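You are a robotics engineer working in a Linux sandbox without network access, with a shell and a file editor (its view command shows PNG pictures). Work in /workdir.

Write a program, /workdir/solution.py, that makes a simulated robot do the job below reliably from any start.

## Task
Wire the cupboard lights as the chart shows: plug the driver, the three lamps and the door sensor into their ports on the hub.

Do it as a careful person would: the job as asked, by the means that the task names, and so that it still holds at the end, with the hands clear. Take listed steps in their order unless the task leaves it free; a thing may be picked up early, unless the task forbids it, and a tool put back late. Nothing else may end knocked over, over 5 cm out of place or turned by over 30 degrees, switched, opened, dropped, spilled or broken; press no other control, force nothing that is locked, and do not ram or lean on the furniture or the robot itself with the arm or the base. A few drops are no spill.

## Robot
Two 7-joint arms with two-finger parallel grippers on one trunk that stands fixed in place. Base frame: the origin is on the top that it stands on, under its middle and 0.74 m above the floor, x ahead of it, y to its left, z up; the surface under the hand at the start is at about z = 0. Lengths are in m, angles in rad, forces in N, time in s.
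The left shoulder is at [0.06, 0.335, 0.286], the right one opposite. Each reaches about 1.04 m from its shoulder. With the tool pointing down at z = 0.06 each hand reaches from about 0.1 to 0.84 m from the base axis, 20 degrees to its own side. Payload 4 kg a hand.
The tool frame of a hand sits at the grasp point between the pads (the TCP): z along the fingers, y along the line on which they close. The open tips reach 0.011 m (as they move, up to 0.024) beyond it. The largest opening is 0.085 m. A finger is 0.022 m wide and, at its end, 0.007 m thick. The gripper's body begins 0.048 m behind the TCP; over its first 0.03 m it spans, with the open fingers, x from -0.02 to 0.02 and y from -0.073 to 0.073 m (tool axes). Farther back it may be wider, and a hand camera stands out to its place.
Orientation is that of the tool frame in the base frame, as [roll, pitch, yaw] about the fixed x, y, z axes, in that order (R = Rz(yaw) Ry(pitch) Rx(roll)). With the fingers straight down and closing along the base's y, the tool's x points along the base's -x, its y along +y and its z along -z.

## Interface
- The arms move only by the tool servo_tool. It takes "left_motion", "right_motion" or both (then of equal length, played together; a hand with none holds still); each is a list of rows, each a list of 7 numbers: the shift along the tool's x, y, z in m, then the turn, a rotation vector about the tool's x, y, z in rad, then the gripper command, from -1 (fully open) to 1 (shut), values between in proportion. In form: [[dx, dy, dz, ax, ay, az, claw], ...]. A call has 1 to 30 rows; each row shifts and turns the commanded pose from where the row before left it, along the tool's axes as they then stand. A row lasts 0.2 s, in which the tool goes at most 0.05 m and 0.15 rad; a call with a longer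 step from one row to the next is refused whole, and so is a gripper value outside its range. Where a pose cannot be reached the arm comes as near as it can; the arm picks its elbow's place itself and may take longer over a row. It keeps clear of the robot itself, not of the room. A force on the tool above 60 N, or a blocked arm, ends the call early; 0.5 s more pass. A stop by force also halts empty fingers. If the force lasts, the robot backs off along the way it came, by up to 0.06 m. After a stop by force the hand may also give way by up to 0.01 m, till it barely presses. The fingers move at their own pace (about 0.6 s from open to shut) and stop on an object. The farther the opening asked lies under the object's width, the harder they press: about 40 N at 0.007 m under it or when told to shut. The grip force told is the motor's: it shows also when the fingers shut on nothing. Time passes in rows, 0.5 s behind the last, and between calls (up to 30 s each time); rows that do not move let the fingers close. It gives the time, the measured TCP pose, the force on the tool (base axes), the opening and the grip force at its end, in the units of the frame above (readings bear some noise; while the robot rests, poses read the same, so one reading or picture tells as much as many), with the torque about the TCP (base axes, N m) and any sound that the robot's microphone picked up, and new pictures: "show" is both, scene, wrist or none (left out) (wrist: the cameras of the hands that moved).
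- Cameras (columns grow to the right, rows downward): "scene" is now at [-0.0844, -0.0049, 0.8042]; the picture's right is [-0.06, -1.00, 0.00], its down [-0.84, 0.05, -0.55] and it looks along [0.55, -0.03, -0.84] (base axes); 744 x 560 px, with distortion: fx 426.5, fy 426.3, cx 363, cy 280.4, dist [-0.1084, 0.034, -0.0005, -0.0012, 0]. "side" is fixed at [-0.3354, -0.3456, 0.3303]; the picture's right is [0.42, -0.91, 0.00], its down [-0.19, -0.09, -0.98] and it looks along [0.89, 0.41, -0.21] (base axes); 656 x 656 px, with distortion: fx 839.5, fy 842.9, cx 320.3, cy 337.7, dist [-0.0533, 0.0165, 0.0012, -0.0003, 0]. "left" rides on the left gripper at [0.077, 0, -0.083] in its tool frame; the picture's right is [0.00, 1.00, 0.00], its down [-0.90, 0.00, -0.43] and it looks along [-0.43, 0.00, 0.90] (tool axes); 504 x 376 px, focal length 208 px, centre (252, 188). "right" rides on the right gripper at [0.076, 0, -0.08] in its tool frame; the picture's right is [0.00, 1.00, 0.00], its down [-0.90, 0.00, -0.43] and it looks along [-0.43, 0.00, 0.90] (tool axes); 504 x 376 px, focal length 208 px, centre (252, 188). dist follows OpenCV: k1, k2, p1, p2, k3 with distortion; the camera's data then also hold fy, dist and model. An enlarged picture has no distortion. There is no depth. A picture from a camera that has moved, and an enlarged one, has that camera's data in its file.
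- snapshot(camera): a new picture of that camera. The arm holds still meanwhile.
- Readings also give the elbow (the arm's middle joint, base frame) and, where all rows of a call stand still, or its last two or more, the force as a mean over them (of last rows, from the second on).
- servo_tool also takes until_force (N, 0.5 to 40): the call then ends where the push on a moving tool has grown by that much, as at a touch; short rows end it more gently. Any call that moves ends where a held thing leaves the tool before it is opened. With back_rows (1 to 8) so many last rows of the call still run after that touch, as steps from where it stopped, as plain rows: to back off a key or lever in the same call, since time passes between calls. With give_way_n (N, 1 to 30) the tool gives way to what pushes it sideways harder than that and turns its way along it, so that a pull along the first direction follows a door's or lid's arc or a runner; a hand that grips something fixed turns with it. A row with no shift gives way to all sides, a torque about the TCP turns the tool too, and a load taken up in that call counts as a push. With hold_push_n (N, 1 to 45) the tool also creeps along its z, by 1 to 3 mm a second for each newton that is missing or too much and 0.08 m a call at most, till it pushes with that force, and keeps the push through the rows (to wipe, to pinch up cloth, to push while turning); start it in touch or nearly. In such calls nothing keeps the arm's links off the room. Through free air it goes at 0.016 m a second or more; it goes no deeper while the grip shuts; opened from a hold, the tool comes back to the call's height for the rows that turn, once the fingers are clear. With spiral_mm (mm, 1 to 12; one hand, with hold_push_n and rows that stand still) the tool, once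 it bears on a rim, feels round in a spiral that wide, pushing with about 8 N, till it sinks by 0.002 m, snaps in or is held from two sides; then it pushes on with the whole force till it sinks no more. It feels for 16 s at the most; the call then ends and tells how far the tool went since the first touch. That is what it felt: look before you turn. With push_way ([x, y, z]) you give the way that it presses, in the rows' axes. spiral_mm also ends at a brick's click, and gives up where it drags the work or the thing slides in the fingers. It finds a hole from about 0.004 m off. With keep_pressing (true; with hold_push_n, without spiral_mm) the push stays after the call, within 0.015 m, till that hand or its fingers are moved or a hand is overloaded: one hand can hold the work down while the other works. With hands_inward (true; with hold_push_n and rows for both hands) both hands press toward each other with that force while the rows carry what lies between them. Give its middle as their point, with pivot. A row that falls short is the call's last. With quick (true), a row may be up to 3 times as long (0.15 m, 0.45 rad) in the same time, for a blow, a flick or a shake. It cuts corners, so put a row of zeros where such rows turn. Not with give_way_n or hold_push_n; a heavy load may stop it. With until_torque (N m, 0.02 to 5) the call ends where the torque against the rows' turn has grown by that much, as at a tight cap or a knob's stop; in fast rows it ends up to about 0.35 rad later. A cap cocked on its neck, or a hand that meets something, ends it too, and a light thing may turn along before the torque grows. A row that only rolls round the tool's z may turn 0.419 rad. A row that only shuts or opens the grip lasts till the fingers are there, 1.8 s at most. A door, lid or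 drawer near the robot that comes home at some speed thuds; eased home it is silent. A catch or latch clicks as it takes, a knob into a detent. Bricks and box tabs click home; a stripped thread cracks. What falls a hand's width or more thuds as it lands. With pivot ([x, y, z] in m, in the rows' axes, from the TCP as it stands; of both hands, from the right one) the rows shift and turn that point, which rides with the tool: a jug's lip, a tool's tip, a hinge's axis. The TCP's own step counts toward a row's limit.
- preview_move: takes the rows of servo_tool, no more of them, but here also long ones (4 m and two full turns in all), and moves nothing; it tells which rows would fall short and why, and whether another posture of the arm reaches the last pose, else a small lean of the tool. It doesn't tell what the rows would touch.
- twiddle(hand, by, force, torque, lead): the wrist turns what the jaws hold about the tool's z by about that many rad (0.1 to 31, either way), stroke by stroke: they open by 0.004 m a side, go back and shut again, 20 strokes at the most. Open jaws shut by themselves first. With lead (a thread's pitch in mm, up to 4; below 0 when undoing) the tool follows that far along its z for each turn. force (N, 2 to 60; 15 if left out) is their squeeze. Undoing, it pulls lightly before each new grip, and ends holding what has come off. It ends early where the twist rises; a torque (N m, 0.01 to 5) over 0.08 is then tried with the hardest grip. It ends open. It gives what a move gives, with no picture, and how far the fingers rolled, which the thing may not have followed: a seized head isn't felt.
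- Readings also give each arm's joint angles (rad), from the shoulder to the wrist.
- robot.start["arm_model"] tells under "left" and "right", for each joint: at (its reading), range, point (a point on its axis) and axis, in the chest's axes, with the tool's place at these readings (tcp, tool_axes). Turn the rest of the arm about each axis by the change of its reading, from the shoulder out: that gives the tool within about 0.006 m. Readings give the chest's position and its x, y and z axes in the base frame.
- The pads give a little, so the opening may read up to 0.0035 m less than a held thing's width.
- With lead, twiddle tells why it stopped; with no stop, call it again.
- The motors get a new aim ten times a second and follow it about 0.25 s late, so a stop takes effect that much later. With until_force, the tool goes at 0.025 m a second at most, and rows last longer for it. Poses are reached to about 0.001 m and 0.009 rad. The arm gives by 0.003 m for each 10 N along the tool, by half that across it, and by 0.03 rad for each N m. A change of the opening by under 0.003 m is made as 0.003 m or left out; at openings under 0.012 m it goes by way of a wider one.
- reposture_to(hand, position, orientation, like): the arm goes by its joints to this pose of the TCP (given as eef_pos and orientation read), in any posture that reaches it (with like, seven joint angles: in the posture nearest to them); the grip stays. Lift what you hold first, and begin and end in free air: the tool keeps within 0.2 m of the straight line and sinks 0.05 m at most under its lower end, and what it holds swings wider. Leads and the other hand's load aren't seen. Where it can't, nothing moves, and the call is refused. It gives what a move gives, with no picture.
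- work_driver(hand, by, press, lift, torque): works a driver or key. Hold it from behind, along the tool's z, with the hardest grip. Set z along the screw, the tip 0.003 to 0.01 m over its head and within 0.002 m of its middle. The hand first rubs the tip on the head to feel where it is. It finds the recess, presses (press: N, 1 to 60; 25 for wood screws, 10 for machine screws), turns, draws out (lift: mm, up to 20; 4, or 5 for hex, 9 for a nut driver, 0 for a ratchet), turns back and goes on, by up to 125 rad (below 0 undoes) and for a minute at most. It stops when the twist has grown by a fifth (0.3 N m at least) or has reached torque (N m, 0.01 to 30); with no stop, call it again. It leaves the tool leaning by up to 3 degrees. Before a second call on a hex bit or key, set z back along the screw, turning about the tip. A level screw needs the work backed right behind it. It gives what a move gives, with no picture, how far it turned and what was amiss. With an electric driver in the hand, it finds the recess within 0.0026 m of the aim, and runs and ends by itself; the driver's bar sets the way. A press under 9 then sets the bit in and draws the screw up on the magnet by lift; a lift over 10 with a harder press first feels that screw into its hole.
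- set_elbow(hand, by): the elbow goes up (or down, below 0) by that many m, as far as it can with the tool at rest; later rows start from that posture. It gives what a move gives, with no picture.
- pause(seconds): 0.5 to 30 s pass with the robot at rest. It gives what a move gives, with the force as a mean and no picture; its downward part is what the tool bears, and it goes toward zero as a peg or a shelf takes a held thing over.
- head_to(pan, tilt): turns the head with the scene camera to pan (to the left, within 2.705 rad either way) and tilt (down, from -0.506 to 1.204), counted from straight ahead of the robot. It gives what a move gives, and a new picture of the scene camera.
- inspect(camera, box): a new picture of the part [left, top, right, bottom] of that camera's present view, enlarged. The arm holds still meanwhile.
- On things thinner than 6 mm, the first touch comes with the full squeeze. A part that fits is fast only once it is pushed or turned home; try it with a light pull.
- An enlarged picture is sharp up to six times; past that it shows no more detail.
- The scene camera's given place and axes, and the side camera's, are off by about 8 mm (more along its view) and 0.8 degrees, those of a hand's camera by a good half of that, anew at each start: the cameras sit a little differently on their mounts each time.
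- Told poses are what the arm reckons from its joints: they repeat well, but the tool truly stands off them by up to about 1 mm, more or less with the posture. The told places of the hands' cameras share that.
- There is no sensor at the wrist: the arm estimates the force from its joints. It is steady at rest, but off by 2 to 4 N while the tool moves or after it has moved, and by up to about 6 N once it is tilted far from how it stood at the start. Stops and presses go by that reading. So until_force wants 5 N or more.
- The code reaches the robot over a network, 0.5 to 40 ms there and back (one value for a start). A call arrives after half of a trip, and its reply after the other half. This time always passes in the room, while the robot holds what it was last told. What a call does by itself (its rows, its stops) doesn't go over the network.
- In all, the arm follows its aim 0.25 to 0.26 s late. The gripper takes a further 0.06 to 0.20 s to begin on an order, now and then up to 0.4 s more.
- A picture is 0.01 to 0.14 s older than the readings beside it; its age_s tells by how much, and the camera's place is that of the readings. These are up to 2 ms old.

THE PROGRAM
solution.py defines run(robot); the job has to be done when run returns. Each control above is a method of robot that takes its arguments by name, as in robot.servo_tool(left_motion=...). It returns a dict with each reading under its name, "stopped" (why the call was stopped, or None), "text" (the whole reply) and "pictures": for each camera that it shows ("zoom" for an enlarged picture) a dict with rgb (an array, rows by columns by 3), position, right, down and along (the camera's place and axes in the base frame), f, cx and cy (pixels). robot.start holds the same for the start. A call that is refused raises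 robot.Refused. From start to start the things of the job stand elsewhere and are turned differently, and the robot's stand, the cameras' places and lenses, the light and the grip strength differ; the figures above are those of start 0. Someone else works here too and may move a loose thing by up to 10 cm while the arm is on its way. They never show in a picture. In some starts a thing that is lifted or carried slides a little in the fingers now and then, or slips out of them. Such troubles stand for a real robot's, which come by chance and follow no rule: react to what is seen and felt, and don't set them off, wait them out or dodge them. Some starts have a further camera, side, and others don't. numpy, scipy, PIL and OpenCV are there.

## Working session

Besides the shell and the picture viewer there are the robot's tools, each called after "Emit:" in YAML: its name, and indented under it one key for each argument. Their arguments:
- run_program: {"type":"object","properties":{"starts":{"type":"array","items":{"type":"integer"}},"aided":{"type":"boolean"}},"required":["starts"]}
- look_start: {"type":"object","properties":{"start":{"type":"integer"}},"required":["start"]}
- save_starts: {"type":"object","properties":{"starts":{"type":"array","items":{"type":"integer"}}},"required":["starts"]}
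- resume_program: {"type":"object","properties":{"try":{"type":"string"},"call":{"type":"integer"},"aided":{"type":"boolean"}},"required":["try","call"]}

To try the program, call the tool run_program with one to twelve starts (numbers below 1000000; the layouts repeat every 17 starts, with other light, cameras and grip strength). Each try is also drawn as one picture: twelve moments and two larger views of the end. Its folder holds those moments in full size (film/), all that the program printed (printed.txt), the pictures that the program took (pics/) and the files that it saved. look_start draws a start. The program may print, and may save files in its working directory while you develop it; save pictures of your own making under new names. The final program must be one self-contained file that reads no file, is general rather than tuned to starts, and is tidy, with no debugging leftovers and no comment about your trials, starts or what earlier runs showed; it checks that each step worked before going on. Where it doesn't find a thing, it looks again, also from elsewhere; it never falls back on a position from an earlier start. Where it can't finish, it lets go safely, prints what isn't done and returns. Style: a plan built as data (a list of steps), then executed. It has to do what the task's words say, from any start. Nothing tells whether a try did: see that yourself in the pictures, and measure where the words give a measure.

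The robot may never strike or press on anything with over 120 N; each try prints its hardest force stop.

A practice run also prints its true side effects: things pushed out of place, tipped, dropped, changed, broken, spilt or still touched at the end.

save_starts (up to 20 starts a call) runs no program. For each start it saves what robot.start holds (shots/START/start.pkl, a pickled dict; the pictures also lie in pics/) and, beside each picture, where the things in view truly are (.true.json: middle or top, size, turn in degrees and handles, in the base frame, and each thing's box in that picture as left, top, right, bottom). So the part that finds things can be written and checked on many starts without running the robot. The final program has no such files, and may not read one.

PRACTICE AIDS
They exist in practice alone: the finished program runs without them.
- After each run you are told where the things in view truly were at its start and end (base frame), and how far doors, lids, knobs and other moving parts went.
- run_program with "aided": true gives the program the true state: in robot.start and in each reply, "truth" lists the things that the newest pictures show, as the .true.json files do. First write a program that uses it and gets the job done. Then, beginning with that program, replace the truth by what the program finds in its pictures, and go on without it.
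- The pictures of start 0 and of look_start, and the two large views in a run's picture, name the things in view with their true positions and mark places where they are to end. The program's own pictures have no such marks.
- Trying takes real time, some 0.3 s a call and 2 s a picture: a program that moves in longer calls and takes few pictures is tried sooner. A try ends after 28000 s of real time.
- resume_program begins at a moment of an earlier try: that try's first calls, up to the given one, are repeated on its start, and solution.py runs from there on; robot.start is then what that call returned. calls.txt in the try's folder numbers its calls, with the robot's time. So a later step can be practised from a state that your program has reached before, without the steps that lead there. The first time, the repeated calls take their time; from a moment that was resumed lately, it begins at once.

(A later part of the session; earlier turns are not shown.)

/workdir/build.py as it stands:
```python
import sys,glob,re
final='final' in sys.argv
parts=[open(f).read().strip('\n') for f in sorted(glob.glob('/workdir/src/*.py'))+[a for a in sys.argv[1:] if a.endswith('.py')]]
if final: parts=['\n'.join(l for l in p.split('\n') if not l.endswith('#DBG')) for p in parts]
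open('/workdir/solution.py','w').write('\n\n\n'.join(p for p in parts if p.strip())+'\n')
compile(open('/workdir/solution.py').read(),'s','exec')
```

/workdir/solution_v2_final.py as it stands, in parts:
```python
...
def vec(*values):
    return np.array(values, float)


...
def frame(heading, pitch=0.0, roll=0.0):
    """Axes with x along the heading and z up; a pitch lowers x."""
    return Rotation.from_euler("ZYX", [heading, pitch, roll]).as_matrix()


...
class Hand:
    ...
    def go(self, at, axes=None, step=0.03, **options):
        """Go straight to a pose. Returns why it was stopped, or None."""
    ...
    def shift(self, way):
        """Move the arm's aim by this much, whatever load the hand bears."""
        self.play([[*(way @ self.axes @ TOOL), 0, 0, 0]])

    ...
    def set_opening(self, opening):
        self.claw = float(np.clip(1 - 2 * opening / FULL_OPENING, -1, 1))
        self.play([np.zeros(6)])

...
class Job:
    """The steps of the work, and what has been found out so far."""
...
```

View /workdir/runs/020_start3012/film.png

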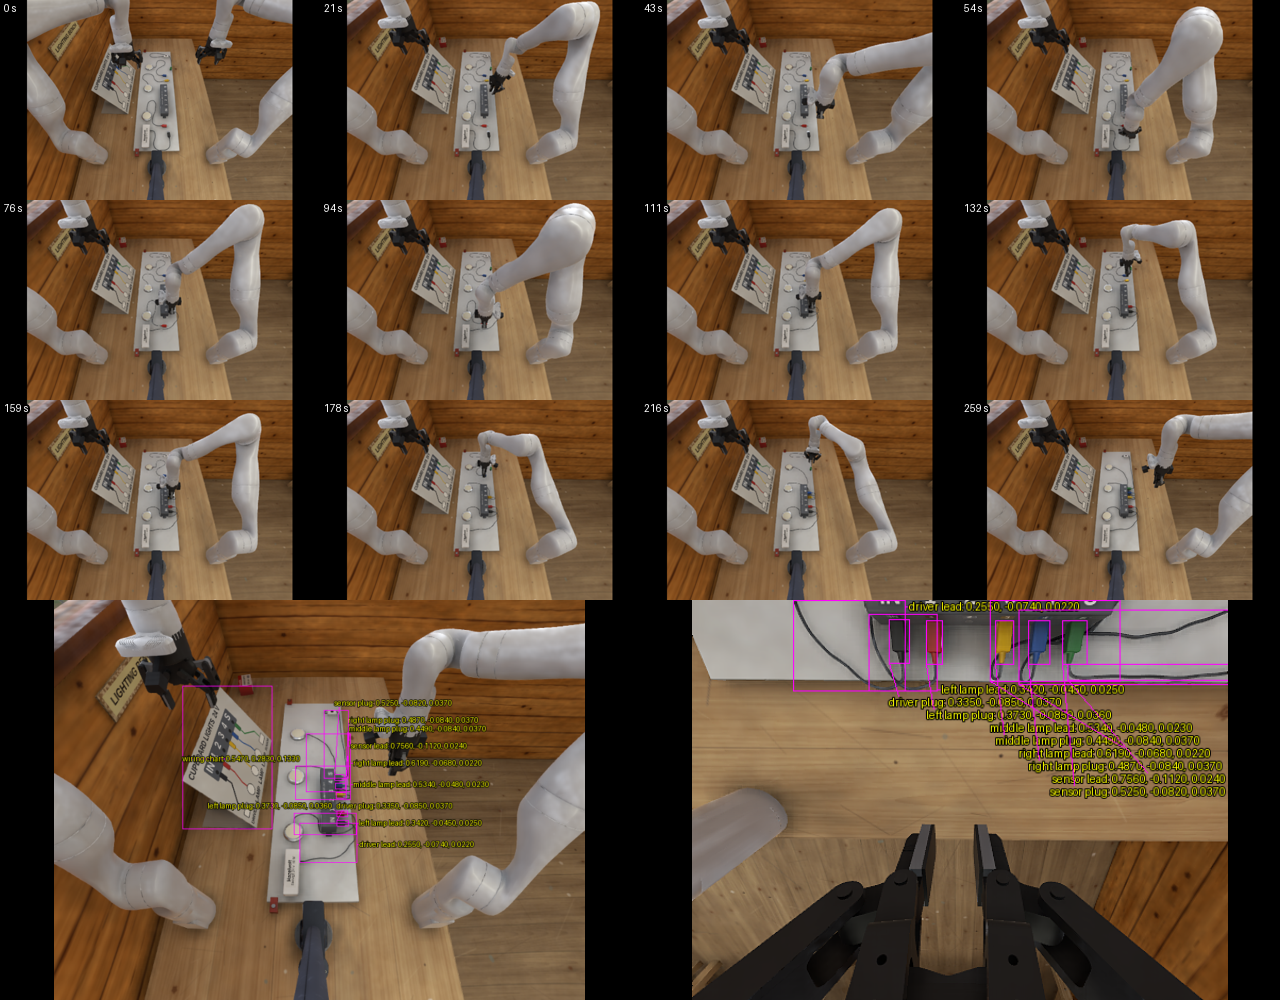

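```bash
cd /workdir && for s in 3008 3011 3012; do echo == $s; grep -i -B3 -A4 "snap" runs/020_start$s/calls.txt | grep -v snapshot | cut -c1-200 | head -0; grep -vE "^[0-9]+ [0-9.]+ s (servo_tool|inspect|snapshot)$" runs/020_start$s/calls.txt | cut -c1-200; done; ls runs/020_start3012/pics | tail -30; ls runs/020_start3012/film
```

```text
== 3008
== 3011
== 3012
146_right.json
146_right.png
149_zoom.json
149_zoom.png
152_zoom.json
152_zoom.png
162_zoom.json
162_zoom.png
181_zoom.json
181_zoom.png
183_right.json
183_right.png
185_zoom.json
185_zoom.png
189_zoom.json
189_zoom.png
198_zoom.json
198_zoom.png
220_zoom.json
220_zoom.png
222_zoom.json
222_zoom.png
224_zoom.json
224_zoom.png
226_zoom.json
226_zoom.png
228_zoom.json
228_zoom.png
230_zoom.json
230_zoom.png
00_0s.png
01_21s.png
02_43s.png
03_54s.png
04_76s.png
05_94s.png
06_111s.png
07_132s.png
08_159s.png
09_178s.png
10_216s.png
11_259s.png
```

```bash
cd /workdir && grep -n -A32 "def push" src_v1/50_job.py; ls runs | sed 's/_start.*//' | uniq -c
```

```text
285:    def push(self, lead, grip):
286-        """Push straight on till the plug snaps home or will go no farther, then ease off. Returns whether it went in."""
287-        hand, inward = self.hand, self.hub.axes[:, 1]
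288-        idle = hand.force
289-        for _ in range(30):
290-            load = (idle - hand.force) @ inward
291-            depth = self.offset(lead, grip.carried_by(hand))[1]
292-            log("   push", self.offset(lead, grip.carried_by(hand)) * 1e3, hand.force - idle, "snap" if "snap" in hand.reading["text"] else "")  #DBG
293-            snapped = "snap" in hand.reading["text"] and depth > -0.004
294-            on_rim = depth < 0.003 - lead.nose_length and load > 16
295-            if snapped or on_rim or load > HARDEST_PUSH or depth > 0.004 or not self.holding:
296-                break
297-            hand.shift(inward * (0.0025 if load < 5 else 0.0015))
298-        if load > 3:
299-            hand.shift(-inward * ARM_GIVE * (load - 1))
300-        brief(hand, "eased")  #DBG
301-        return snapped or depth > -0.0015
302-
303-    def insert(self, lead):
304-        """Line the plug up and push it home; where it jams, draw back, look at the grip again and aim anew."""
305-        hand = self.hand
306-        for across, up in AIMS:
307-            self.grip = grip = self.check_grip(lead, self.grip)
308-            if not self.fits_port(lead, grip):
309-                raise Trouble("it has to be gripped anew")
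310-            for gap in (0.007, 0.0035):
311-                hand.go(*self.hand_pose(lead, grip, vec(across, -lead.nose_length - gap, up)), step=0.005)
312-            if self.push(lead, grip):
313-                return
314-            depth = self.offset(lead, grip.carried_by(hand))[1]
315-            hand.go(hand.at - self.hub.axes[:, 1] * (STANDOFF + depth), step=0.004)
316-        raise Trouble("it does not go in")
317-
      1 002
      4 003
      1 004
      1 005
      3 006
      1 007
      8 008
      8 009
      3 010
      1 011
     12 012
      1 013
      1 014
      1 015
      4 016
      4 017
      4 018
      6 019
     12 020
```

```bash
cd /workdir && cat > dev/truthlog.py <<'E'
# practice only: log the true poses at each look at a port
_look = Job.look_at_port
def look_at_port(self, lead):
    r = _look(self, lead)
    if "truth" in self.hand.robot.start:
        for t in self.hand.robot.snapshot(camera="right").get("truth", []):
            if t["name"].endswith("plug") and t["centre"][2] > 0.03: log("TRUTH", t)
    return r
Job.look_at_port = look_at_port
E
python build.py dev/truthlog.py
```

```text
(no output)
```

Emit:
run_program:
  starts: [3011,3012]
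  aided: true

```text
start 3011: the program ran to its end; ended at 254 s after 209 calls; force stops 0; side effects: none; picture: runs/021_start3011/film.png
truly, at the start (base frame, m): driver lead middle [0.131, -0.007, 0.02]; driver plug middle [0.166, -0.06, 0.025], turned -82.0 degrees; left lamp lead middle [0.352, 0.025, 0.02]; left lamp plug middle [0.258, -0.063, 0.025], turned -171.0 degrees; middle lamp lead middle [0.645, 0.067, 0.02]; middle lamp plug middle [0.621, -0.06, 0.025], turned -175.0 degrees; right lamp lead middle [0.791, -0.019, 0.02]; right lamp plug middle [0.691, -0.063, 0.025], turned 175.0 degrees; sensor lead middle [0.903, -0.052, 0.02]; sensor plug middle [0.728, -0.119, 0.025], turned 86.0 degrees; wiring chart middle [0.489, 0.293, 0.133], turned -6.0 degrees
truly, at the end (base frame, m): driver lead middle [0.256, -0.074, 0.022]; driver plug middle [0.335, -0.084, 0.037], turned 0.0 degrees; left lamp lead middle [0.341, -0.044, 0.026]; left lamp plug middle [0.373, -0.084, 0.037], turned -1.0 degrees; middle lamp lead middle [0.534, -0.048, 0.023]; middle lamp plug middle [0.449, -0.084, 0.037], turned 0.0 degrees; right lamp lead middle [0.618, -0.068, 0.022]; right lamp plug middle [0.487, -0.084, 0.037], turned 0.0 degrees; sensor lead middle [0.756, -0.112, 0.024]; sensor plug middle [0.525, -0.082, 0.037], turned 0.0 degrees; wiring chart middle [0.489, 0.293, 0.133], turned -6.0 degrees
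The chart shows: the black plug (port IN), the red plug (port 1), the yellow plug (port 3), the blue plug (port 4), the green plug (port S)
All five plugs are in their ports.

start 3012: the program ran to its end; ended at 259 s after 210 calls; force stops 0; side effects: none; picture: runs/021_start3012/film.png
truly, at the start (base frame, m): driver lead middle [0.138, -0.017, 0.02]; driver plug middle [0.188, -0.072, 0.025], turned -83.0 degrees; left lamp lead middle [0.348, 0.027, 0.02]; left lamp plug middle [0.24, -0.052, 0.025], turned 177.0 degrees; middle lamp lead middle [0.643, 0.05, 0.02]; middle lamp plug middle [0.616, -0.083, 0.025], turned -172.0 degrees; right lamp lead middle [0.783, -0.022, 0.02]; right lamp plug middle [0.668, -0.068, 0.025], turned 171.0 degrees; sensor lead middle [0.906, -0.046, 0.02]; sensor plug middle [0.741, -0.117, 0.025], turned 78.0 degrees; wiring chart middle [0.547, 0.283, 0.133], turned -2.0 degrees
truly, at the end (base frame, m): driver lead middle [0.255, -0.073, 0.022]; driver plug middle [0.335, -0.084, 0.037], turned 0.0 degrees; left lamp lead middle [0.341, -0.045, 0.026]; left lamp plug middle [0.373, -0.084, 0.037], turned 0.0 degrees; middle lamp lead middle [0.534, -0.048, 0.023]; middle lamp plug middle [0.449, -0.084, 0.037], turned 0.0 degrees; right lamp lead middle [0.619, -0.068, 0.022]; right lamp plug middle [0.487, -0.084, 0.037], turned 0.0 degrees; sensor lead middle [0.756, -0.112, 0.023]; sensor plug middle [0.525, -0.082, 0.037], turned 1.0 degrees; wiring chart middle [0.547, 0.283, 0.133], turned -2.0 degrees
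The chart shows: the black plug (port IN), the red plug (port 1), the yellow plug (port 3), the blue plug (port 4), the green plug (port S)
All five plugs are in their ports.
```

```bash
cd /workdir && for s in 3011 3012; do echo == $s; grep -E "=====|push|eased|TRUTH|^home" runs/021_start$s/log.txt | cut -c1-260 | awk '/push/{b[n++%4]=$0;next}{for(i=0;i<4&&n;i++){k=(n+i)%4; if(b[k]!="")print b[k]}; delete b; n=0; print}' | head -44; done
```

```text
== 3011
===== the black plug (port IN) 1
   push [ 0.2 -4.8 -0.5] [ -0.7 -12.8   0.9] 
   push [ 0.1 -4.4 -0.5] [ -0.6 -14.4   1.3] 
   push [ 0.1 -4.  -0.5] [ -1.  -15.9   2. ] 
   push [ 0.1 -0.2 -0.5] [  0.5 -11.8   0.4] snap
eased t 76.1 [334.  -94.4  58.2] [90.   1.9 -0.1] F [ 2.3 -5.4 -1.7] w 0.016 j7 8 []
home black [-0.   0.1  0.3] [333.7 -76.3  38.2] [90.2 -0.1 -0.6] m=0.99
TRUTH {'name': 'driver plug', 'centre': [0.335, -0.084, 0.037], 'size': [0.016, 0.014, 0.037], 'yaw': 0.0, 'tilt': 91, 'foot_top_z': [0.03, 0.044]}
===== the red plug (port 1) 1
   push [ 0.1 -4.6 -0. ] [  1.7 -11.3   2.2] 
   push [ 0.1 -4.3  0.1] [  1.9 -13.1   2.6] 
   push [ 0.3 -3.6 -0.2] [  2.2 -15.4   3.7] 
   push [ 0.5  0.5 -0.2] [  3.3 -10.    1.7] snap
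eased t 115.8 [372.2 -94.1  57.5] [89.7 -0.1  0. ] F [ 1.1 -4.2 -0.2] w 0.016 j7 8 []
home red [-0.2  0.3  0.4] [371.5 -76.1  38.3] [89.8 -0.2 -0.6] m=1.00
TRUTH {'name': 'driver plug', 'centre': [0.335, -0.084, 0.037], 'size': [0.016, 0.014, 0.037], 'yaw': 0.0, 'tilt': 91, 'foot_top_z': [0.03, 0.044]}
TRUTH {'name': 'left lamp plug', 'centre': [0.373, -0.084, 0.037], 'size': [0.016, 0.014, 0.038], 'yaw': -1.0, 'tilt': 90, 'foot_top_z': [0.03, 0.044]}
===== the yellow plug (port 3) 1
   push [ 0.1 -4.7  0. ] [ -4.3 -10.3   3. ] 
   push [ 0.1 -4.1  0.1] [ -4.6 -12.6   5.7] 
   push [ 0.3 -3.6  0.1] [ -4.9 -14.9   6.2] 
   push [-0.   0.4 -0.1] [-3.3 -9.3  3.1] snap
eased t 157.6 [447.7 -94.   58.4] [89.7  0.5 -0.1] F [-0.2 -5.3  0.9] w 0.016 j7 17 []
home yellow [0.  0.7 3.1] [447.7 -75.7  40.9] [89.6 -0.5  0.1] m=1.00
TRUTH {'name': 'driver plug', 'centre': [0.335, -0.084, 0.037], 'size': [0.016, 0.014, 0.037], 'yaw': 0.0, 'tilt': 91, 'foot_top_z': [0.03, 0.044]}
TRUTH {'name': 'left lamp plug', 'centre': [0.373, -0.084, 0.037], 'size': [0.016, 0.014, 0.038], 'yaw': -1.0, 'tilt': 90, 'foot_top_z': [0.03, 0.044]}
TRUTH {'name': 'middle lamp plug', 'centre': [0.449, -0.084, 0.037], 'size': [0.016, 0.014, 0.038], 'yaw': 0.0, 'tilt': 90, 'foot_top_z': [0.03, 0.044]}
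===== the blue plug (port 4) 1
   push [-0.1 -4.7  0.2] [ -1.6 -11.3   3. ] 
   push [ 0.3 -4.1  0.1] [ -3.2 -13.7   6. ] 
   push [ 0.3 -3.7  0.1] [ -4.4 -14.9   6.5] 
   push [0.1 0.2 0.1] [ -3.1 -12.3   5.7] snap
eased t 201.6 [486.  -94.5  58.3] [90.1  0.3  0.2] F [-0.2 -4.1  1. ] w 0.016 j7 21 []
home blue [0.2 0.9 2.2] [486.  -75.5  39.9] [89.8 -1.  -0.8] m=0.99
TRUTH {'name': 'driver plug', 'centre': [0.335, -0.084, 0.037], 'size': [0.016, 0.014, 0.037], 'yaw': 0.0, 'tilt': 91, 'foot_top_z': [0.03, 0.044]}
TRUTH {'name': 'left lamp plug', 'centre': [0.373, -0.084, 0.037], 'size': [0.016, 0.014, 0.038], 'yaw': -1.0, 'tilt': 90, 'foot_top_z': [0.03, 0.044]}
TRUTH {'name': 'middle lamp plug', 'centre': [0.449, -0.084, 0.037], 'size': [0.016, 0.014, 0.038], 'yaw': 0.0, 'tilt': 90, 'foot_top_z': [0.03, 0.044]}
TRUTH {'name': 'right lamp plug', 'centre': [0.487, -0.084, 0.037], 'size': [0.016, 0.014, 0.038], 'yaw': 0.0, 'tilt': 90, 'foot_top_z': [0.03, 0.044]}
===== the green plug (port S) 1
   push [ 0.2 -4.5 -0.4] [ -0.6 -10.5   0.7] 
   push [ 0.2 -4.2 -0.5] [ -1.8 -12.    1.2] 
   push [ 0.1 -3.4 -0.5] [ -2.4 -14.5   1.7] 
   push [ 0.2  0.6 -0.4] [ -3.3 -12.    0.7] snap
eased t 242.1 [524.  -93.8  58.1] [89.8  1.5 -0.2] F [ 1.1 -6.2 -2.3] w 0.016 j7 25 []
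== 3012
===== the black plug (port IN) 1
   push [ 0.4 -4.6 -0.5] [  1.3 -12.1   0.8] 
   push [ 0.3 -4.2 -0.6] [  1.6 -13.3   1.5] 
   push [ 0.1 -4.3 -0.5] [  2.  -15.    1.6] 
   push [ 0.1  0.1 -0.3] [  2.1 -11.4   0.3] snap
eased t 74.5 [335.2 -92.5  57.2] [90.   0.2  0.1] F [ 1.  -2.7 -0.6] w 0.0159 j7 9 []
home black [-0.3  0.   0.1] [334.9 -74.9  37.2] [90.1  0.  -0.3] m=0.99
TRUTH {'name': 'driver plug', 'centre': [0.335, -0.084, 0.037], 'size': [0.016, 0.014, 0.037], 'yaw': 0.0, 'tilt': 90, 'foot_top_z': [0.03, 0.044]}
===== the red plug (port 1) 1
   push [-0.1 -4.7 -0.3] [  4.9 -10.1   1.9] 
   push [-0.1 -4.3 -0.4] [  4.8 -11.7   2.7] 
   push [ 0.2 -3.8 -0.5] [  4.5 -13.8   3.5] 
   push [ 0.   0.1 -0.6] [  4.  -10.7   1.5] snap
eased t 115.8 [373.1 -92.9  56.9] [90.1  1.3  0.2] F [ 3.7 -4.2  0.6] w 0.0159 j7 7 []
home red [ 0.2 -0.2  0.7] [373.3 -75.1  37.8] [90.  -0.4  0.4] m=1.00
TRUTH {'name': 'driver plug', 'centre': [0.335, -0.084, 0.037], 'size': [0.016, 0.014, 0.037], 'yaw': 0.0, 'tilt': 90, 'foot_top_z': [0.03, 0.044]}
TRUTH {'name': 'left lamp plug', 'centre': [0.373, -0.084, 0.037], 'size': [0.016, 0.014, 0.038], 'yaw': 0.0, 'tilt': 91, 'foot_top_z': [0.03, 0.044]}
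===== the yellow plug (port 3) 1
   push [ 0.2 -4.4 -0.2] [ -1.7 -13.1   3.8] 
   push [ 0.3 -4.1 -0.2] [ -1.7 -14.2   4.9] 
   push [ 0.3 -3.7 -0.2] [ -2.  -15.5   5.1] 
   push [ 0.1  0.2 -0.4] [  1.4 -12.9   2.2] snap
eased t 160.5 [449.  -91.7  58.2] [89.8  1.   0.2] F [ 0.9 -5.1  0.8] w 0.0159 j7 17 []
home yellow [ 0.1 -0.   2.4] [449.2 -75.   39.2] [89.6 -1.9  0.7] m=1.00
TRUTH {'name': 'driver plug', 'centre': [0.335, -0.084, 0.037], 'size': [0.016, 0.014, 0.037], 'yaw': 0.0, 'tilt': 90, 'foot_top_z': [0.03, 0.044]}
TRUTH {'name': 'left lamp plug', 'centre': [0.373, -0.084, 0.037], 'size': [0.016, 0.014, 0.038], 'yaw': 0.0, 'tilt': 91, 'foot_top_z': [0.03, 0.044]}
TRUTH {'name': 'middle lamp plug', 'centre': [0.449, -0.084, 0.037], 'size': [0.016, 0.014, 0.038], 'yaw': 0.0, 'tilt': 91, 'foot_top_z': [0.03, 0.044]}
===== the blue plug (port 4) 1
   push [ 0.2 -4.3  0.1] [ -1.1 -12.1   2.4] 
   push [ 0.1 -4.1 -0.2] [ -1.6 -13.5   2.8] 
   push [ 0.2 -3.8 -0.2] [ -1.8 -14.5   3.6] 
   push [ 0.1  0.1 -0.1] [ -0.3 -11.3   3. ] snap
eased t 204.7 [487.  -92.5  56.9] [89.7  0.3  0.1] F [ 0.4 -3.   0.4] w 0.0159 j7 21 []
home blue [0.2 0.3 2.7] [487.2 -74.7  39.7] [89.5 -0.5 -0.2] m=0.99
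TRUTH {'name': 'driver plug', 'centre': [0.335, -0.084, 0.037], 'size': [0.016, 0.014, 0.037], 'yaw': 0.0, 'tilt': 90, 'foot_top_z': [0.03, 0.044]}
TRUTH {'name': 'left lamp plug', 'centre': [0.373, -0.084, 0.037], 'size': [0.016, 0.014, 0.038], 'yaw': 0.0, 'tilt': 91, 'foot_top_z': [0.03, 0.044]}
TRUTH {'name': 'middle lamp plug', 'centre': [0.449, -0.084, 0.037], 'size': [0.016, 0.014, 0.038], 'yaw': 0.0, 'tilt': 91, 'foot_top_z': [0.03, 0.044]}
TRUTH {'name': 'right lamp plug', 'centre': [0.487, -0.084, 0.037], 'size': [0.016, 0.014, 0.038], 'yaw': 0.0, 'tilt': 90, 'foot_top_z': [0.03, 0.044]}
===== the green plug (port S) 1
   push [ 0.  -4.8 -0.1] [ -3.3 -13.    3.8] 
   push [ 0.2 -4.1  0. ] [ -3.5 -14.5   4.1] 
   push [ 0.2 -3.7 -0.1] [ -4.4 -16.3   6.1] 
   push [ 0.2  0.1 -0.3] [ -2.1 -12.6   6.1] snap
eased t 247.5 [525.3 -91.   57.4] [89.9  4.5  0.2] F [ 1.1 -3.8  2.8] w 0.0159 j7 25 []
```

```bash
cd /workdir && for s in 3011 3012; do echo == $s; awk '{print $1, $2, $4}' runs/020_start$s/calls.txt | tr '\n' ';' | sed 's/servo_tool/s/g; s/inspect/I/g; s/snapshot/N/g'; echo; done
```

```text
== 3011
1 3.8 s;2 5.1 s;3 8.9 s;4 8.9 I;5 15.1 s;6 15.1 I;7 17.0 s;8 17.0 I;9 18.9 s;10 18.9 I;11 20.7 s;12 20.7 I;13 23.5 s;14 23.5 I;15 27.0 s;16 27.0 I;17 28.4 s;18 28.4 I;19 29.7 s;20 29.7 I;21 36.7 s;22 36.7 I;23 43.2 s;24 43.9 s;25 43.9 N;26 45.5 s;27 45.5 I;28 48.5 s;29 49.5 s;30 49.5 I;31 50.4 s;32 52.5 s;33 53.4 s;34 54.8 s;35 57.5 s;36 65.0 s;37 65.8 s;38 65.8 I;39 66.8 s;40 67.5 s;41 68.2 s;42 68.9 s;43 69.6 s;44 70.3 s;45 71.0 s;46 71.7 s;47 72.4 s;48 73.1 s;49 73.8 s;50 74.5 s;51 75.2 s;52 75.9 s;53 76.8 s;54 78.1 s;55 79.3 s;56 79.3 I;57 81.0 s;58 81.0 N;59 82.0 s;60 82.0 I;61 87.5 s;62 88.4 s;63 88.4 I;64 89.3 s;65 91.4 s;66 92.5 s;67 94.5 s;68 99.6 s;69 104.6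 s;70 106.1 s;71 106.1 I;72 107.1 s;73 107.8 s;74 108.5 s;75 109.2 s;76 109.9 s;77 110.6 s;78 111.3 s;79 112.0 s;80 112.7 s;81 113.4 s;82 114.1 s;83 114.8 s;84 115.5 s;85 116.2 s;86 117.5 s;87 118.8 s;88 119.9 s;89 119.9 I;90 122.9 s;91 122.9 N;92 124.3 s;93 124.3 I;94 129.7 s;95 130.6 s;96 130.6 I;97 131.6 s;98 133.5 s;99 134.4 s;100 135.7 s;101 140.8 s;102 148.2 s;103 148.9 s;104 148.9 I;105 149.9 s;106 150.6 s;107 151.3 s;108 152.0 s;109 152.7 s;110 153.4 s;111 154.1 s;112 154.8 s;113 155.5 s;114 156.2 s;115 156.9 s;116 157.6 s;117 158.3 s;118 159.0 s;119 159.7 s;120 160.4 s;121 162.2 s;122 163.5 s;123 164.6 s;124 164.6 I;125 167.2 s;126 167.2 N;127 168.2 s;128 168.2 I;129 173.9 s;130 174.8 s;131 174.8 I;132 175.8 s;133 177.9 s;134 178.8 s;135 180.1 s;136 185.6 s;137 194.3 s;138 195.1 s;139 195.1 I;140 196.1 s;141 196.8 s;142 197.5 s;143 198.2 s;144 198.9 s;145 199.6 s;146 200.3 s;147 201.0 s;148 201.7 s;149 202.4 s;150 203.1 s;151 203.8 s;152 204.5 s;153 205.2 s;154 205.9 s;155 206.8 s;156 208.1 s;157 209.2 s;158 209.2 I;159 212.0 s;160 212.0 N;161 214.3 s;162 214.3 I;163 217.6 s;164 218.5 s;165 218.5 I;166 219.5 s;167 221.6 s;168 222.5 s;169 224.6 s;170 227.6 s;171 236.7 s;172 237.5 s;173 237.5 I;174 238.4 s;175 239.1 s;176 239.8 s;177 240.5 s;178 241.2 s;179 241.9 s;180 242.6 s;181 243.3 s;182 244.0 s;183 244.7 s;184 245.4 s;185 246.1 s;186 246.8 s;187 247.5 s;188 248.2 s;189 248.9 s;190 250.3 s;191 251.7 s;192 252.8 s;193 252.8 I;194 253.6 s;195 253.6 I;196 254.7 s;197 254.7 I;198 255.8 s;199 255.8 I;200 257.1 s;201 257.1 I;202 258.1 s;203 258.1 I;204 260.0 s;
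== 3012
1 3.8 s;2 5.1 s;3 8.7 s;4 8.7 I;5 14.9 s;6 14.9 I;7 17.1 s;8 17.1 I;9 19.1 s;10 19.1 I;11 21.0 s;12 21.0 I;13 23.8 s;14 23.8 I;15 27.0 s;16 27.0 I;17 28.5 s;18 28.5 I;19 29.9 s;20 29.9 I;21 36.8 s;22 36.8 I;23 43.4 s;24 44.1 s;25 44.1 N;26 45.4 s;27 45.4 I;28 48.6 s;29 49.5 s;30 49.5 I;31 50.7 s;32 52.6 s;33 53.7 s;34 55.1 s;35 57.8 s;36 64.5 s;37 65.3 s;38 65.4 I;39 66.4 s;40 67.1 s;41 67.8 s;42 68.5 s;43 69.2 s;44 70.0 s;45 70.7 s;46 71.4 s;47 72.1 s;48 72.8 s;49 73.5 s;50 74.3 s;51 76.1 s;52 77.4 s;53 78.5 s;54 78.6 I;55 80.2 s;56 80.2 N;57 81.4 s;58 81.4 I;59 87.0 s;60 88.0 s;61 88.0 I;62 89.0 s;63 91.1 s;64 92.0 s;65 94.0 s;66 99.3 s;67 105.1 s;68 106.7 s;69 106.8 I;70 107.7 s;71 108.5 s;72 109.2 s;73 109.9 s;74 110.6 s;75 111.3 s;76 112.0 s;77 112.8 s;78 113.5 s;79 114.2 s;80 114.9 s;81 115.6 s;82 116.4 s;83 117.1 s;84 117.8 s;85 119.1 s;86 120.5 s;87 121.6 s;88 121.6 I;89 124.6 s;90 124.6 N;91 126.0 s;92 126.0 I;93 131.6 s;94 132.5 s;95 132.5 I;96 133.5 s;97 135.4 s;98 136.4 s;99 137.7 s;100 142.8 s;101 149.9 s;102 150.8 s;103 150.8 I;104 151.7 s;105 152.4 s;106 153.2 s;107 153.9 s;108 154.6 s;109 155.3 s;110 156.0 s;111 156.8 s;112 157.5 s;113 158.2 s;114 158.9 s;115 159.6 s;116 160.3 s;117 161.1 s;118 162.0 s;119 163.3 s;120 164.4 s;121 164.4 I;122 166.9 s;123 166.9 N;124 168.3 s;125 168.3 I;126 174.1 s;127 175.2 s;128 175.2 I;129 176.1 s;130 178.2 s;131 179.2 s;132 180.5 s;133 186.0 s;134 193.7 s;135 194.5 s;136 194.5 I;137 195.5 s;138 196.2 s;139 196.9 s;140 197.7 s;141 198.4 s;142 199.1 s;143 199.8 s;144 200.5 s;145 201.2 s;146 202.0 s;147 202.7 s;148 203.4 s;149 204.1 s;150 204.8 s;151 206.7 s;152 208.0 s;153 209.1 s;154 209.1 I;155 211.2 s;156 211.2 N;157 212.6 s;158 212.6 I;159 215.5 s;160 216.6 s;161 216.6 I;162 217.6 s;163 219.7 s;164 220.8 s;165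 222.1 s;166 224.8 s;167 234.3 s;168 235.2 s;169 235.2 I;170 235.9 s;171 236.7 s;172 237.4 s;173 238.1 s;174 238.8 s;175 239.5 s;176 240.2 s;177 240.9 s;178 241.8 s;179 242.5 s;180 243.2 s;181 243.9 s;182 244.6 s;183 245.4 s;184 246.1 s;185 246.8 s;186 247.5 s;187 248.8 s;188 250.2 s;189 251.3 s;190 251.3 I;191 252.2 s;192 252.2 I;193 253.3 s;194 253.4 I;195 254.5 s;196 254.5 I;197 255.9 s;198 255.9 I;199 257.1 s;200 257.1 I;201 258.9 s;
```

```bash
cd /workdir && cat > solution.py <<'E'
def run(robot):
    s=robot.start
    print(s.get("t"), s["right_eef_pos"], s["right_orientation"], s["right_wrist_force"], s["right_width"], [l for l in s.get("text","").split("\n") if "heard" in l or "sound" in l])
    r=robot.snapshot(camera="right")
    print([t for t in r.get("truth",[]) if t["name"].startswith("middle lamp plug") or t["name"].startswith("left lamp plug")])
E
```

```text
(no output)
```

Emit:
resume_program:
  try: "020_start3011"
  call: 117
  aided: true

```text
start 3011: the program ran to its end; ended at 158 s after 1 calls; force stops 0; side effects: lt middle plug is still touched; picture: runs/022_start3011/film.png
truly, at the start (base frame, m): driver lead middle [0.131, -0.007, 0.02]; driver plug middle [0.166, -0.06, 0.025], turned -82.0 degrees; left lamp lead middle [0.352, 0.025, 0.02]; left lamp plug middle [0.258, -0.063, 0.025], turned -171.0 degrees; middle lamp lead middle [0.645, 0.067, 0.02]; middle lamp plug middle [0.621, -0.06, 0.025], turned -175.0 degrees; right lamp lead middle [0.791, -0.019, 0.02]; right lamp plug middle [0.691, -0.063, 0.025], turned 175.0 degrees; sensor lead middle [0.903, -0.052, 0.02]; sensor plug middle [0.728, -0.119, 0.025], turned 86.0 degrees; wiring chart middle [0.489, 0.293, 0.133], turned -6.0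 degrees
truly, at the end (base frame, m): driver lead middle [0.256, -0.074, 0.022]; driver plug middle [0.335, -0.084, 0.037], turned 0.0 degrees; left lamp lead middle [0.342, -0.044, 0.026]; left lamp plug middle [0.373, -0.084, 0.037], turned 0.0 degrees; middle lamp lead middle [0.534, -0.049, 0.022]; middle lamp plug middle [0.449, -0.088, 0.036], turned -1.0 degrees; right lamp lead middle [0.791, -0.019, 0.02]; right lamp plug middle [0.691, -0.063, 0.025], turned 175.0 degrees; sensor lead middle [0.903, -0.052, 0.02]; sensor plug middle [0.728, -0.119, 0.025], turned 86.0 degrees; wiring chart middle [0.489, 0.293, 0.133], turned -6.0 degrees
158.3 [0.448, -0.0962, 0.0588] [-3.14, 0.061, 1.566] [0.2, -16.8, 1.6] 0.016 []
[{'name': 'left lamp plug', 'centre': [0.373, -0.084, 0.037], 'size': [0.016, 0.014, 0.038], 'yaw': 0.0, 'tilt': 90, 'foot_top_z': [0.03, 0.044]}, {'name': 'middle lamp plug', 'centre': [0.449, -0.088, 0.036], 'size': [0.016, 0.014, 0.038], 'yaw': -1.0, 'tilt': 93, 'foot_top_z': [0.028, 0.044]}]
```

Emit:
resume_program:
  try: "020_start3011"
  call: 118
  aided: true

```text
start 3011: the program ran to its end; ended at 159 s after 1 calls; force stops 0; side effects: lt middle plug is still touched; picture: runs/023_start3011/film.png
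truly, at the start (base frame, m): driver lead middle [0.131, -0.007, 0.02]; driver plug middle [0.166, -0.06, 0.025], turned -82.0 degrees; left lamp lead middle [0.352, 0.025, 0.02]; left lamp plug middle [0.258, -0.063, 0.025], turned -171.0 degrees; middle lamp lead middle [0.645, 0.067, 0.02]; middle lamp plug middle [0.621, -0.06, 0.025], turned -175.0 degrees; right lamp lead middle [0.791, -0.019, 0.02]; right lamp plug middle [0.691, -0.063, 0.025], turned 175.0 degrees; sensor lead middle [0.903, -0.052, 0.02]; sensor plug middle [0.728, -0.119, 0.025], turned 86.0 degrees; wiring chart middle [0.489, 0.293, 0.133], turned -6.0 degrees
truly, at the end (base frame, m): driver lead middle [0.256, -0.074, 0.022]; driver plug middle [0.335, -0.084, 0.037], turned 0.0 degrees; left lamp lead middle [0.342, -0.044, 0.026]; left lamp plug middle [0.373, -0.084, 0.037], turned 0.0 degrees; middle lamp lead middle [0.534, -0.049, 0.022]; middle lamp plug middle [0.449, -0.088, 0.036], turned -1.0 degrees; right lamp lead middle [0.791, -0.019, 0.02]; right lamp plug middle [0.691, -0.063, 0.025], turned 175.0 degrees; sensor lead middle [0.903, -0.052, 0.02]; sensor plug middle [0.728, -0.119, 0.025], turned 86.0 degrees; wiring chart middle [0.489, 0.293, 0.133], turned -6.0 degrees
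159.0 [0.448, -0.0959, 0.0589] [-3.14, 0.064, 1.564] [0.6, -18.3, 1.8] 0.016 []
[{'name': 'left lamp plug', 'centre': [0.373, -0.084, 0.037], 'size': [0.016, 0.014, 0.038], 'yaw': 0.0, 'tilt': 90, 'foot_top_z': [0.03, 0.044]}, {'name': 'middle lamp plug', 'centre': [0.449, -0.088, 0.036], 'size': [0.016, 0.014, 0.038], 'yaw': -1.0, 'tilt': 93, 'foot_top_z': [0.028, 0.044]}]
```

Emit:
resume_program:
  try: "020_start3011"
  call: 119
  aided: true

```text
start 3011: the program ran to its end; ended at 160 s after 1 calls; force stops 0; side effects: lt middle plug is still touched; picture: runs/024_start3011/film.png
truly, at the start (base frame, m): driver lead middle [0.131, -0.007, 0.02]; driver plug middle [0.166, -0.06, 0.025], turned -82.0 degrees; left lamp lead middle [0.352, 0.025, 0.02]; left lamp plug middle [0.258, -0.063, 0.025], turned -171.0 degrees; middle lamp lead middle [0.645, 0.067, 0.02]; middle lamp plug middle [0.621, -0.06, 0.025], turned -175.0 degrees; right lamp lead middle [0.791, -0.019, 0.02]; right lamp plug middle [0.691, -0.063, 0.025], turned 175.0 degrees; sensor lead middle [0.903, -0.052, 0.02]; sensor plug middle [0.728, -0.119, 0.025], turned 86.0 degrees; wiring chart middle [0.489, 0.293, 0.133], turned -6.0 degrees
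truly, at the end (base frame, m): driver lead middle [0.256, -0.074, 0.022]; driver plug middle [0.335, -0.084, 0.037], turned 0.0 degrees; left lamp lead middle [0.342, -0.044, 0.026]; left lamp plug middle [0.373, -0.084, 0.037], turned 0.0 degrees; middle lamp lead middle [0.535, -0.048, 0.022]; middle lamp plug middle [0.449, -0.084, 0.036], turned 0.0 degrees; right lamp lead middle [0.791, -0.019, 0.02]; right lamp plug middle [0.691, -0.063, 0.025], turned 175.0 degrees; sensor lead middle [0.903, -0.052, 0.02]; sensor plug middle [0.728, -0.119, 0.025], turned 86.0 degrees; wiring chart middle [0.489, 0.293, 0.133], turned -6.0 degrees
159.7 [0.4481, -0.0923, 0.0589] [-3.14, 0.061, 1.568] [1.2, -15.7, 0.9] 0.016 ['heard: snap']
[{'name': 'left lamp plug', 'centre': [0.373, -0.084, 0.037], 'size': [0.016, 0.014, 0.038], 'yaw': 0.0, 'tilt': 90, 'foot_top_z': [0.03, 0.044]}, {'name': 'middle lamp plug', 'centre': [0.449, -0.084, 0.036], 'size': [0.016, 0.014, 0.038], 'yaw': 0.0, 'tilt': 93, 'foot_top_z': [0.028, 0.044]}]
```

Emit:
resume_program:
  try: "020_start3011"
  call: 120
  aided: true

```text
start 3011: the program ran to its end; ended at 160 s after 1 calls; force stops 0; side effects: lt middle plug is still touched; picture: runs/025_start3011/film.png
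truly, at the start (base frame, m): driver lead middle [0.131, -0.007, 0.02]; driver plug middle [0.166, -0.06, 0.025], turned -82.0 degrees; left lamp lead middle [0.352, 0.025, 0.02]; left lamp plug middle [0.258, -0.063, 0.025], turned -171.0 degrees; middle lamp lead middle [0.645, 0.067, 0.02]; middle lamp plug middle [0.621, -0.06, 0.025], turned -175.0 degrees; right lamp lead middle [0.791, -0.019, 0.02]; right lamp plug middle [0.691, -0.063, 0.025], turned 175.0 degrees; sensor lead middle [0.903, -0.052, 0.02]; sensor plug middle [0.728, -0.119, 0.025], turned 86.0 degrees; wiring chart middle [0.489, 0.293, 0.133], turned -6.0 degrees
truly, at the end (base frame, m): driver lead middle [0.256, -0.074, 0.022]; driver plug middle [0.335, -0.084, 0.037], turned 0.0 degrees; left lamp lead middle [0.342, -0.044, 0.026]; left lamp plug middle [0.373, -0.084, 0.037], turned 0.0 degrees; middle lamp lead middle [0.535, -0.048, 0.022]; middle lamp plug middle [0.449, -0.084, 0.036], turned 0.0 degrees; right lamp lead middle [0.791, -0.019, 0.02]; right lamp plug middle [0.691, -0.063, 0.025], turned 175.0 degrees; sensor lead middle [0.903, -0.052, 0.02]; sensor plug middle [0.728, -0.119, 0.025], turned 86.0 degrees; wiring chart middle [0.489, 0.293, 0.133], turned -6.0 degrees
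160.4 [0.4481, -0.0926, 0.0586] [3.14, 0.049, 1.571] [3.0, -5.3, -1.6] 0.016 []
[{'name': 'left lamp plug', 'centre': [0.373, -0.084, 0.037], 'size': [0.016, 0.014, 0.038], 'yaw': 0.0, 'tilt': 90, 'foot_top_z': [0.03, 0.044]}, {'name': 'middle lamp plug', 'centre': [0.449, -0.084, 0.036], 'size': [0.016, 0.014, 0.038], 'yaw': 0.0, 'tilt': 94, 'foot_top_z': [0.028, 0.044]}]
```

```bash
cd /workdir && cat > dev/pull.py <<'E'
def run(robot):
    r = robot.snapshot(camera="right")
    truth = {t["name"]: t for t in r["truth"]}
    print([(n, t["centre"], t["tilt"]) for n, t in truth.items() if n.endswith("plug")])
    class H(Hand):
        def __init__(self):
            self.robot, self.reading, self.claw = robot, robot.start, 1 - 2 * 0.022 / 0.085
            self.shoulder = vec(0.06, -0.335, 0.286)
    h = H()
    for name in ("left lamp plug", "middle lamp plug"):
        c = vec(*truth[name]["centre"]); ax = frame(np.pi / 2)
        at = vec(c[0], -0.0925, 0.058)
        h.go(vec(*at[:2], 0.12), ax); h.go(at, ax, step=0.005); h.set_opening(0)
        idle = h.force; p0 = h.at; out = []
        for _ in range(14):
            h.shift(vec(0, -0.001, 0))
            out.append((round(float((h.at - p0)[1] * 1e3), 1), round(float((h.force - idle)[1]), 1), [l for l in h.reading["text"].split("\n") if "heard" in l] or ""))
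            if (h.at - p0)[1] < -0.004: break
        print(name, out)
        h.set_opening(0.022); h.go(vec(*h.at[:2], 0.12), ax)
E
python build.py final dev/pull.py
```

```text
(no output)
```

Emit:
resume_program:
  try: "020_start3011"
  call: 204
  aided: true

```text
start 3011: the program ran to its end; ended at 289 s after 33 calls; force stops 0; side effects: none; picture: runs/026_start3011/film.png
truly, at the start (base frame, m): driver lead middle [0.131, -0.007, 0.02]; driver plug middle [0.166, -0.06, 0.025], turned -82.0 degrees; left lamp lead middle [0.352, 0.025, 0.02]; left lamp plug middle [0.258, -0.063, 0.025], turned -171.0 degrees; middle lamp lead middle [0.645, 0.067, 0.02]; middle lamp plug middle [0.621, -0.06, 0.025], turned -175.0 degrees; right lamp lead middle [0.791, -0.019, 0.02]; right lamp plug middle [0.691, -0.063, 0.025], turned 175.0 degrees; sensor lead middle [0.903, -0.052, 0.02]; sensor plug middle [0.728, -0.119, 0.025], turned 86.0 degrees; wiring chart middle [0.489, 0.293, 0.133], turned -6.0 degrees
truly, at the end (base frame, m): driver lead middle [0.256, -0.073, 0.022]; driver plug middle [0.335, -0.084, 0.037], turned 0.0 degrees; left lamp lead middle [0.338, -0.045, 0.024]; left lamp plug middle [0.368, -0.098, 0.027], turned -12.0 degrees; middle lamp lead middle [0.538, -0.05, 0.022]; middle lamp plug middle [0.456, -0.093, 0.027], turned 4.0 degrees; right lamp lead middle [0.619, -0.07, 0.022]; right lamp plug middle [0.487, -0.084, 0.037], turned 0.0 degrees; sensor lead middle [0.757, -0.115, 0.023]; sensor plug middle [0.526, -0.086, 0.037], turned 1.0 degrees; wiring chart middle [0.489, 0.293, 0.133], turned -6.0 degrees
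[('driver plug', [0.335, -0.084, 0.037], 90), ('left lamp plug', [0.373, -0.084, 0.037], 90), ('middle lamp plug', [0.449, -0.085, 0.036], 94), ('right lamp plug', [0.487, -0.084, 0.037], 90), ('sensor plug', [0.526, -0.086, 0.037], 90)]
left lamp plug [(-0.1, 3.2, ''), (-0.2, 4.7, ''), (-0.2, 6.2, ''), (-0.3, 7.7, ''), (-0.2, 9.1, ''), (-0.7, 10.2, ''), (-1.5, 10.2, ''), (-2.7, 10.5, ''), (-3.1, 10.6, ''), (-10.2, 2.7, ['heard: pop'])]
middle lamp plug [(0.0, 1.2, ''), (0.0, 2.7, ''), (-0.1, 4.0, ''), (-0.1, 5.5, ''), (-0.2, 6.8, ''), (-0.3, 8.0, ''), (-0.3, 9.5, ''), (-0.4, 10.9, ''), (-1.4, 11.6, ''), (-1.9, 11.8, ''), (-3.4, 11.8, ''), (-10.9, 2.3, ['heard: pop'])]
```

Emit:
resume_program:
  try: "020_start3012"
  call: 201
  aided: true

```text
start 3012: the program ran to its end; ended at 290 s after 32 calls; force stops 0; side effects: none; picture: runs/027_start3012/film.png
truly, at the start (base frame, m): driver lead middle [0.138, -0.017, 0.02]; driver plug middle [0.188, -0.072, 0.025], turned -83.0 degrees; left lamp lead middle [0.348, 0.027, 0.02]; left lamp plug middle [0.24, -0.052, 0.025], turned 177.0 degrees; middle lamp lead middle [0.643, 0.05, 0.02]; middle lamp plug middle [0.616, -0.083, 0.025], turned -172.0 degrees; right lamp lead middle [0.783, -0.022, 0.02]; right lamp plug middle [0.668, -0.068, 0.025], turned 171.0 degrees; sensor lead middle [0.906, -0.046, 0.02]; sensor plug middle [0.741, -0.117, 0.025], turned 78.0 degrees; wiring chart middle [0.547, 0.283, 0.133], turned -2.0 degrees
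truly, at the end (base frame, m): driver lead middle [0.255, -0.074, 0.022]; driver plug middle [0.335, -0.085, 0.037], turned 0.0 degrees; left lamp lead middle [0.339, -0.045, 0.023]; left lamp plug middle [0.367, -0.097, 0.028], turned -6.0 degrees; middle lamp lead middle [0.539, -0.05, 0.022]; middle lamp plug middle [0.458, -0.093, 0.027], turned 5.0 degrees; right lamp lead middle [0.619, -0.068, 0.022]; right lamp plug middle [0.487, -0.084, 0.037], turned 0.0 degrees; sensor lead middle [0.756, -0.112, 0.024]; sensor plug middle [0.525, -0.082, 0.037], turned 0.0 degrees; wiring chart middle [0.547, 0.283, 0.133], turned -2.0 degrees
[('driver plug', [0.335, -0.085, 0.037], 92), ('left lamp plug', [0.373, -0.085, 0.036], 94), ('middle lamp plug', [0.449, -0.084, 0.037], 90), ('right lamp plug', [0.487, -0.084, 0.037], 89), ('sensor plug', [0.525, -0.082, 0.037], 90)]
left lamp plug [(-0.1, 2.6, ''), (-0.1, 4.1, ''), (-0.2, 5.7, ''), (-0.2, 7.5, ''), (-0.3, 8.7, ''), (-0.4, 9.7, ''), (-0.8, 9.6, ''), (-2.2, 10.2, ''), (-2.6, 10.3, ''), (-9.9, -0.3, ['heard: pop'])]
middle lamp plug [(0.0, 1.8, ''), (-0.1, 3.5, ''), (0.0, 4.7, ''), (-0.1, 6.1, ''), (-0.1, 7.5, ''), (-0.2, 9.1, ''), (-1.3, 9.7, ''), (-2.5, 10.5, ''), (-2.6, 10.3, ''), (-3.9, 9.8, ''), (-10.6, 1.0, ['heard: pop'])]
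```

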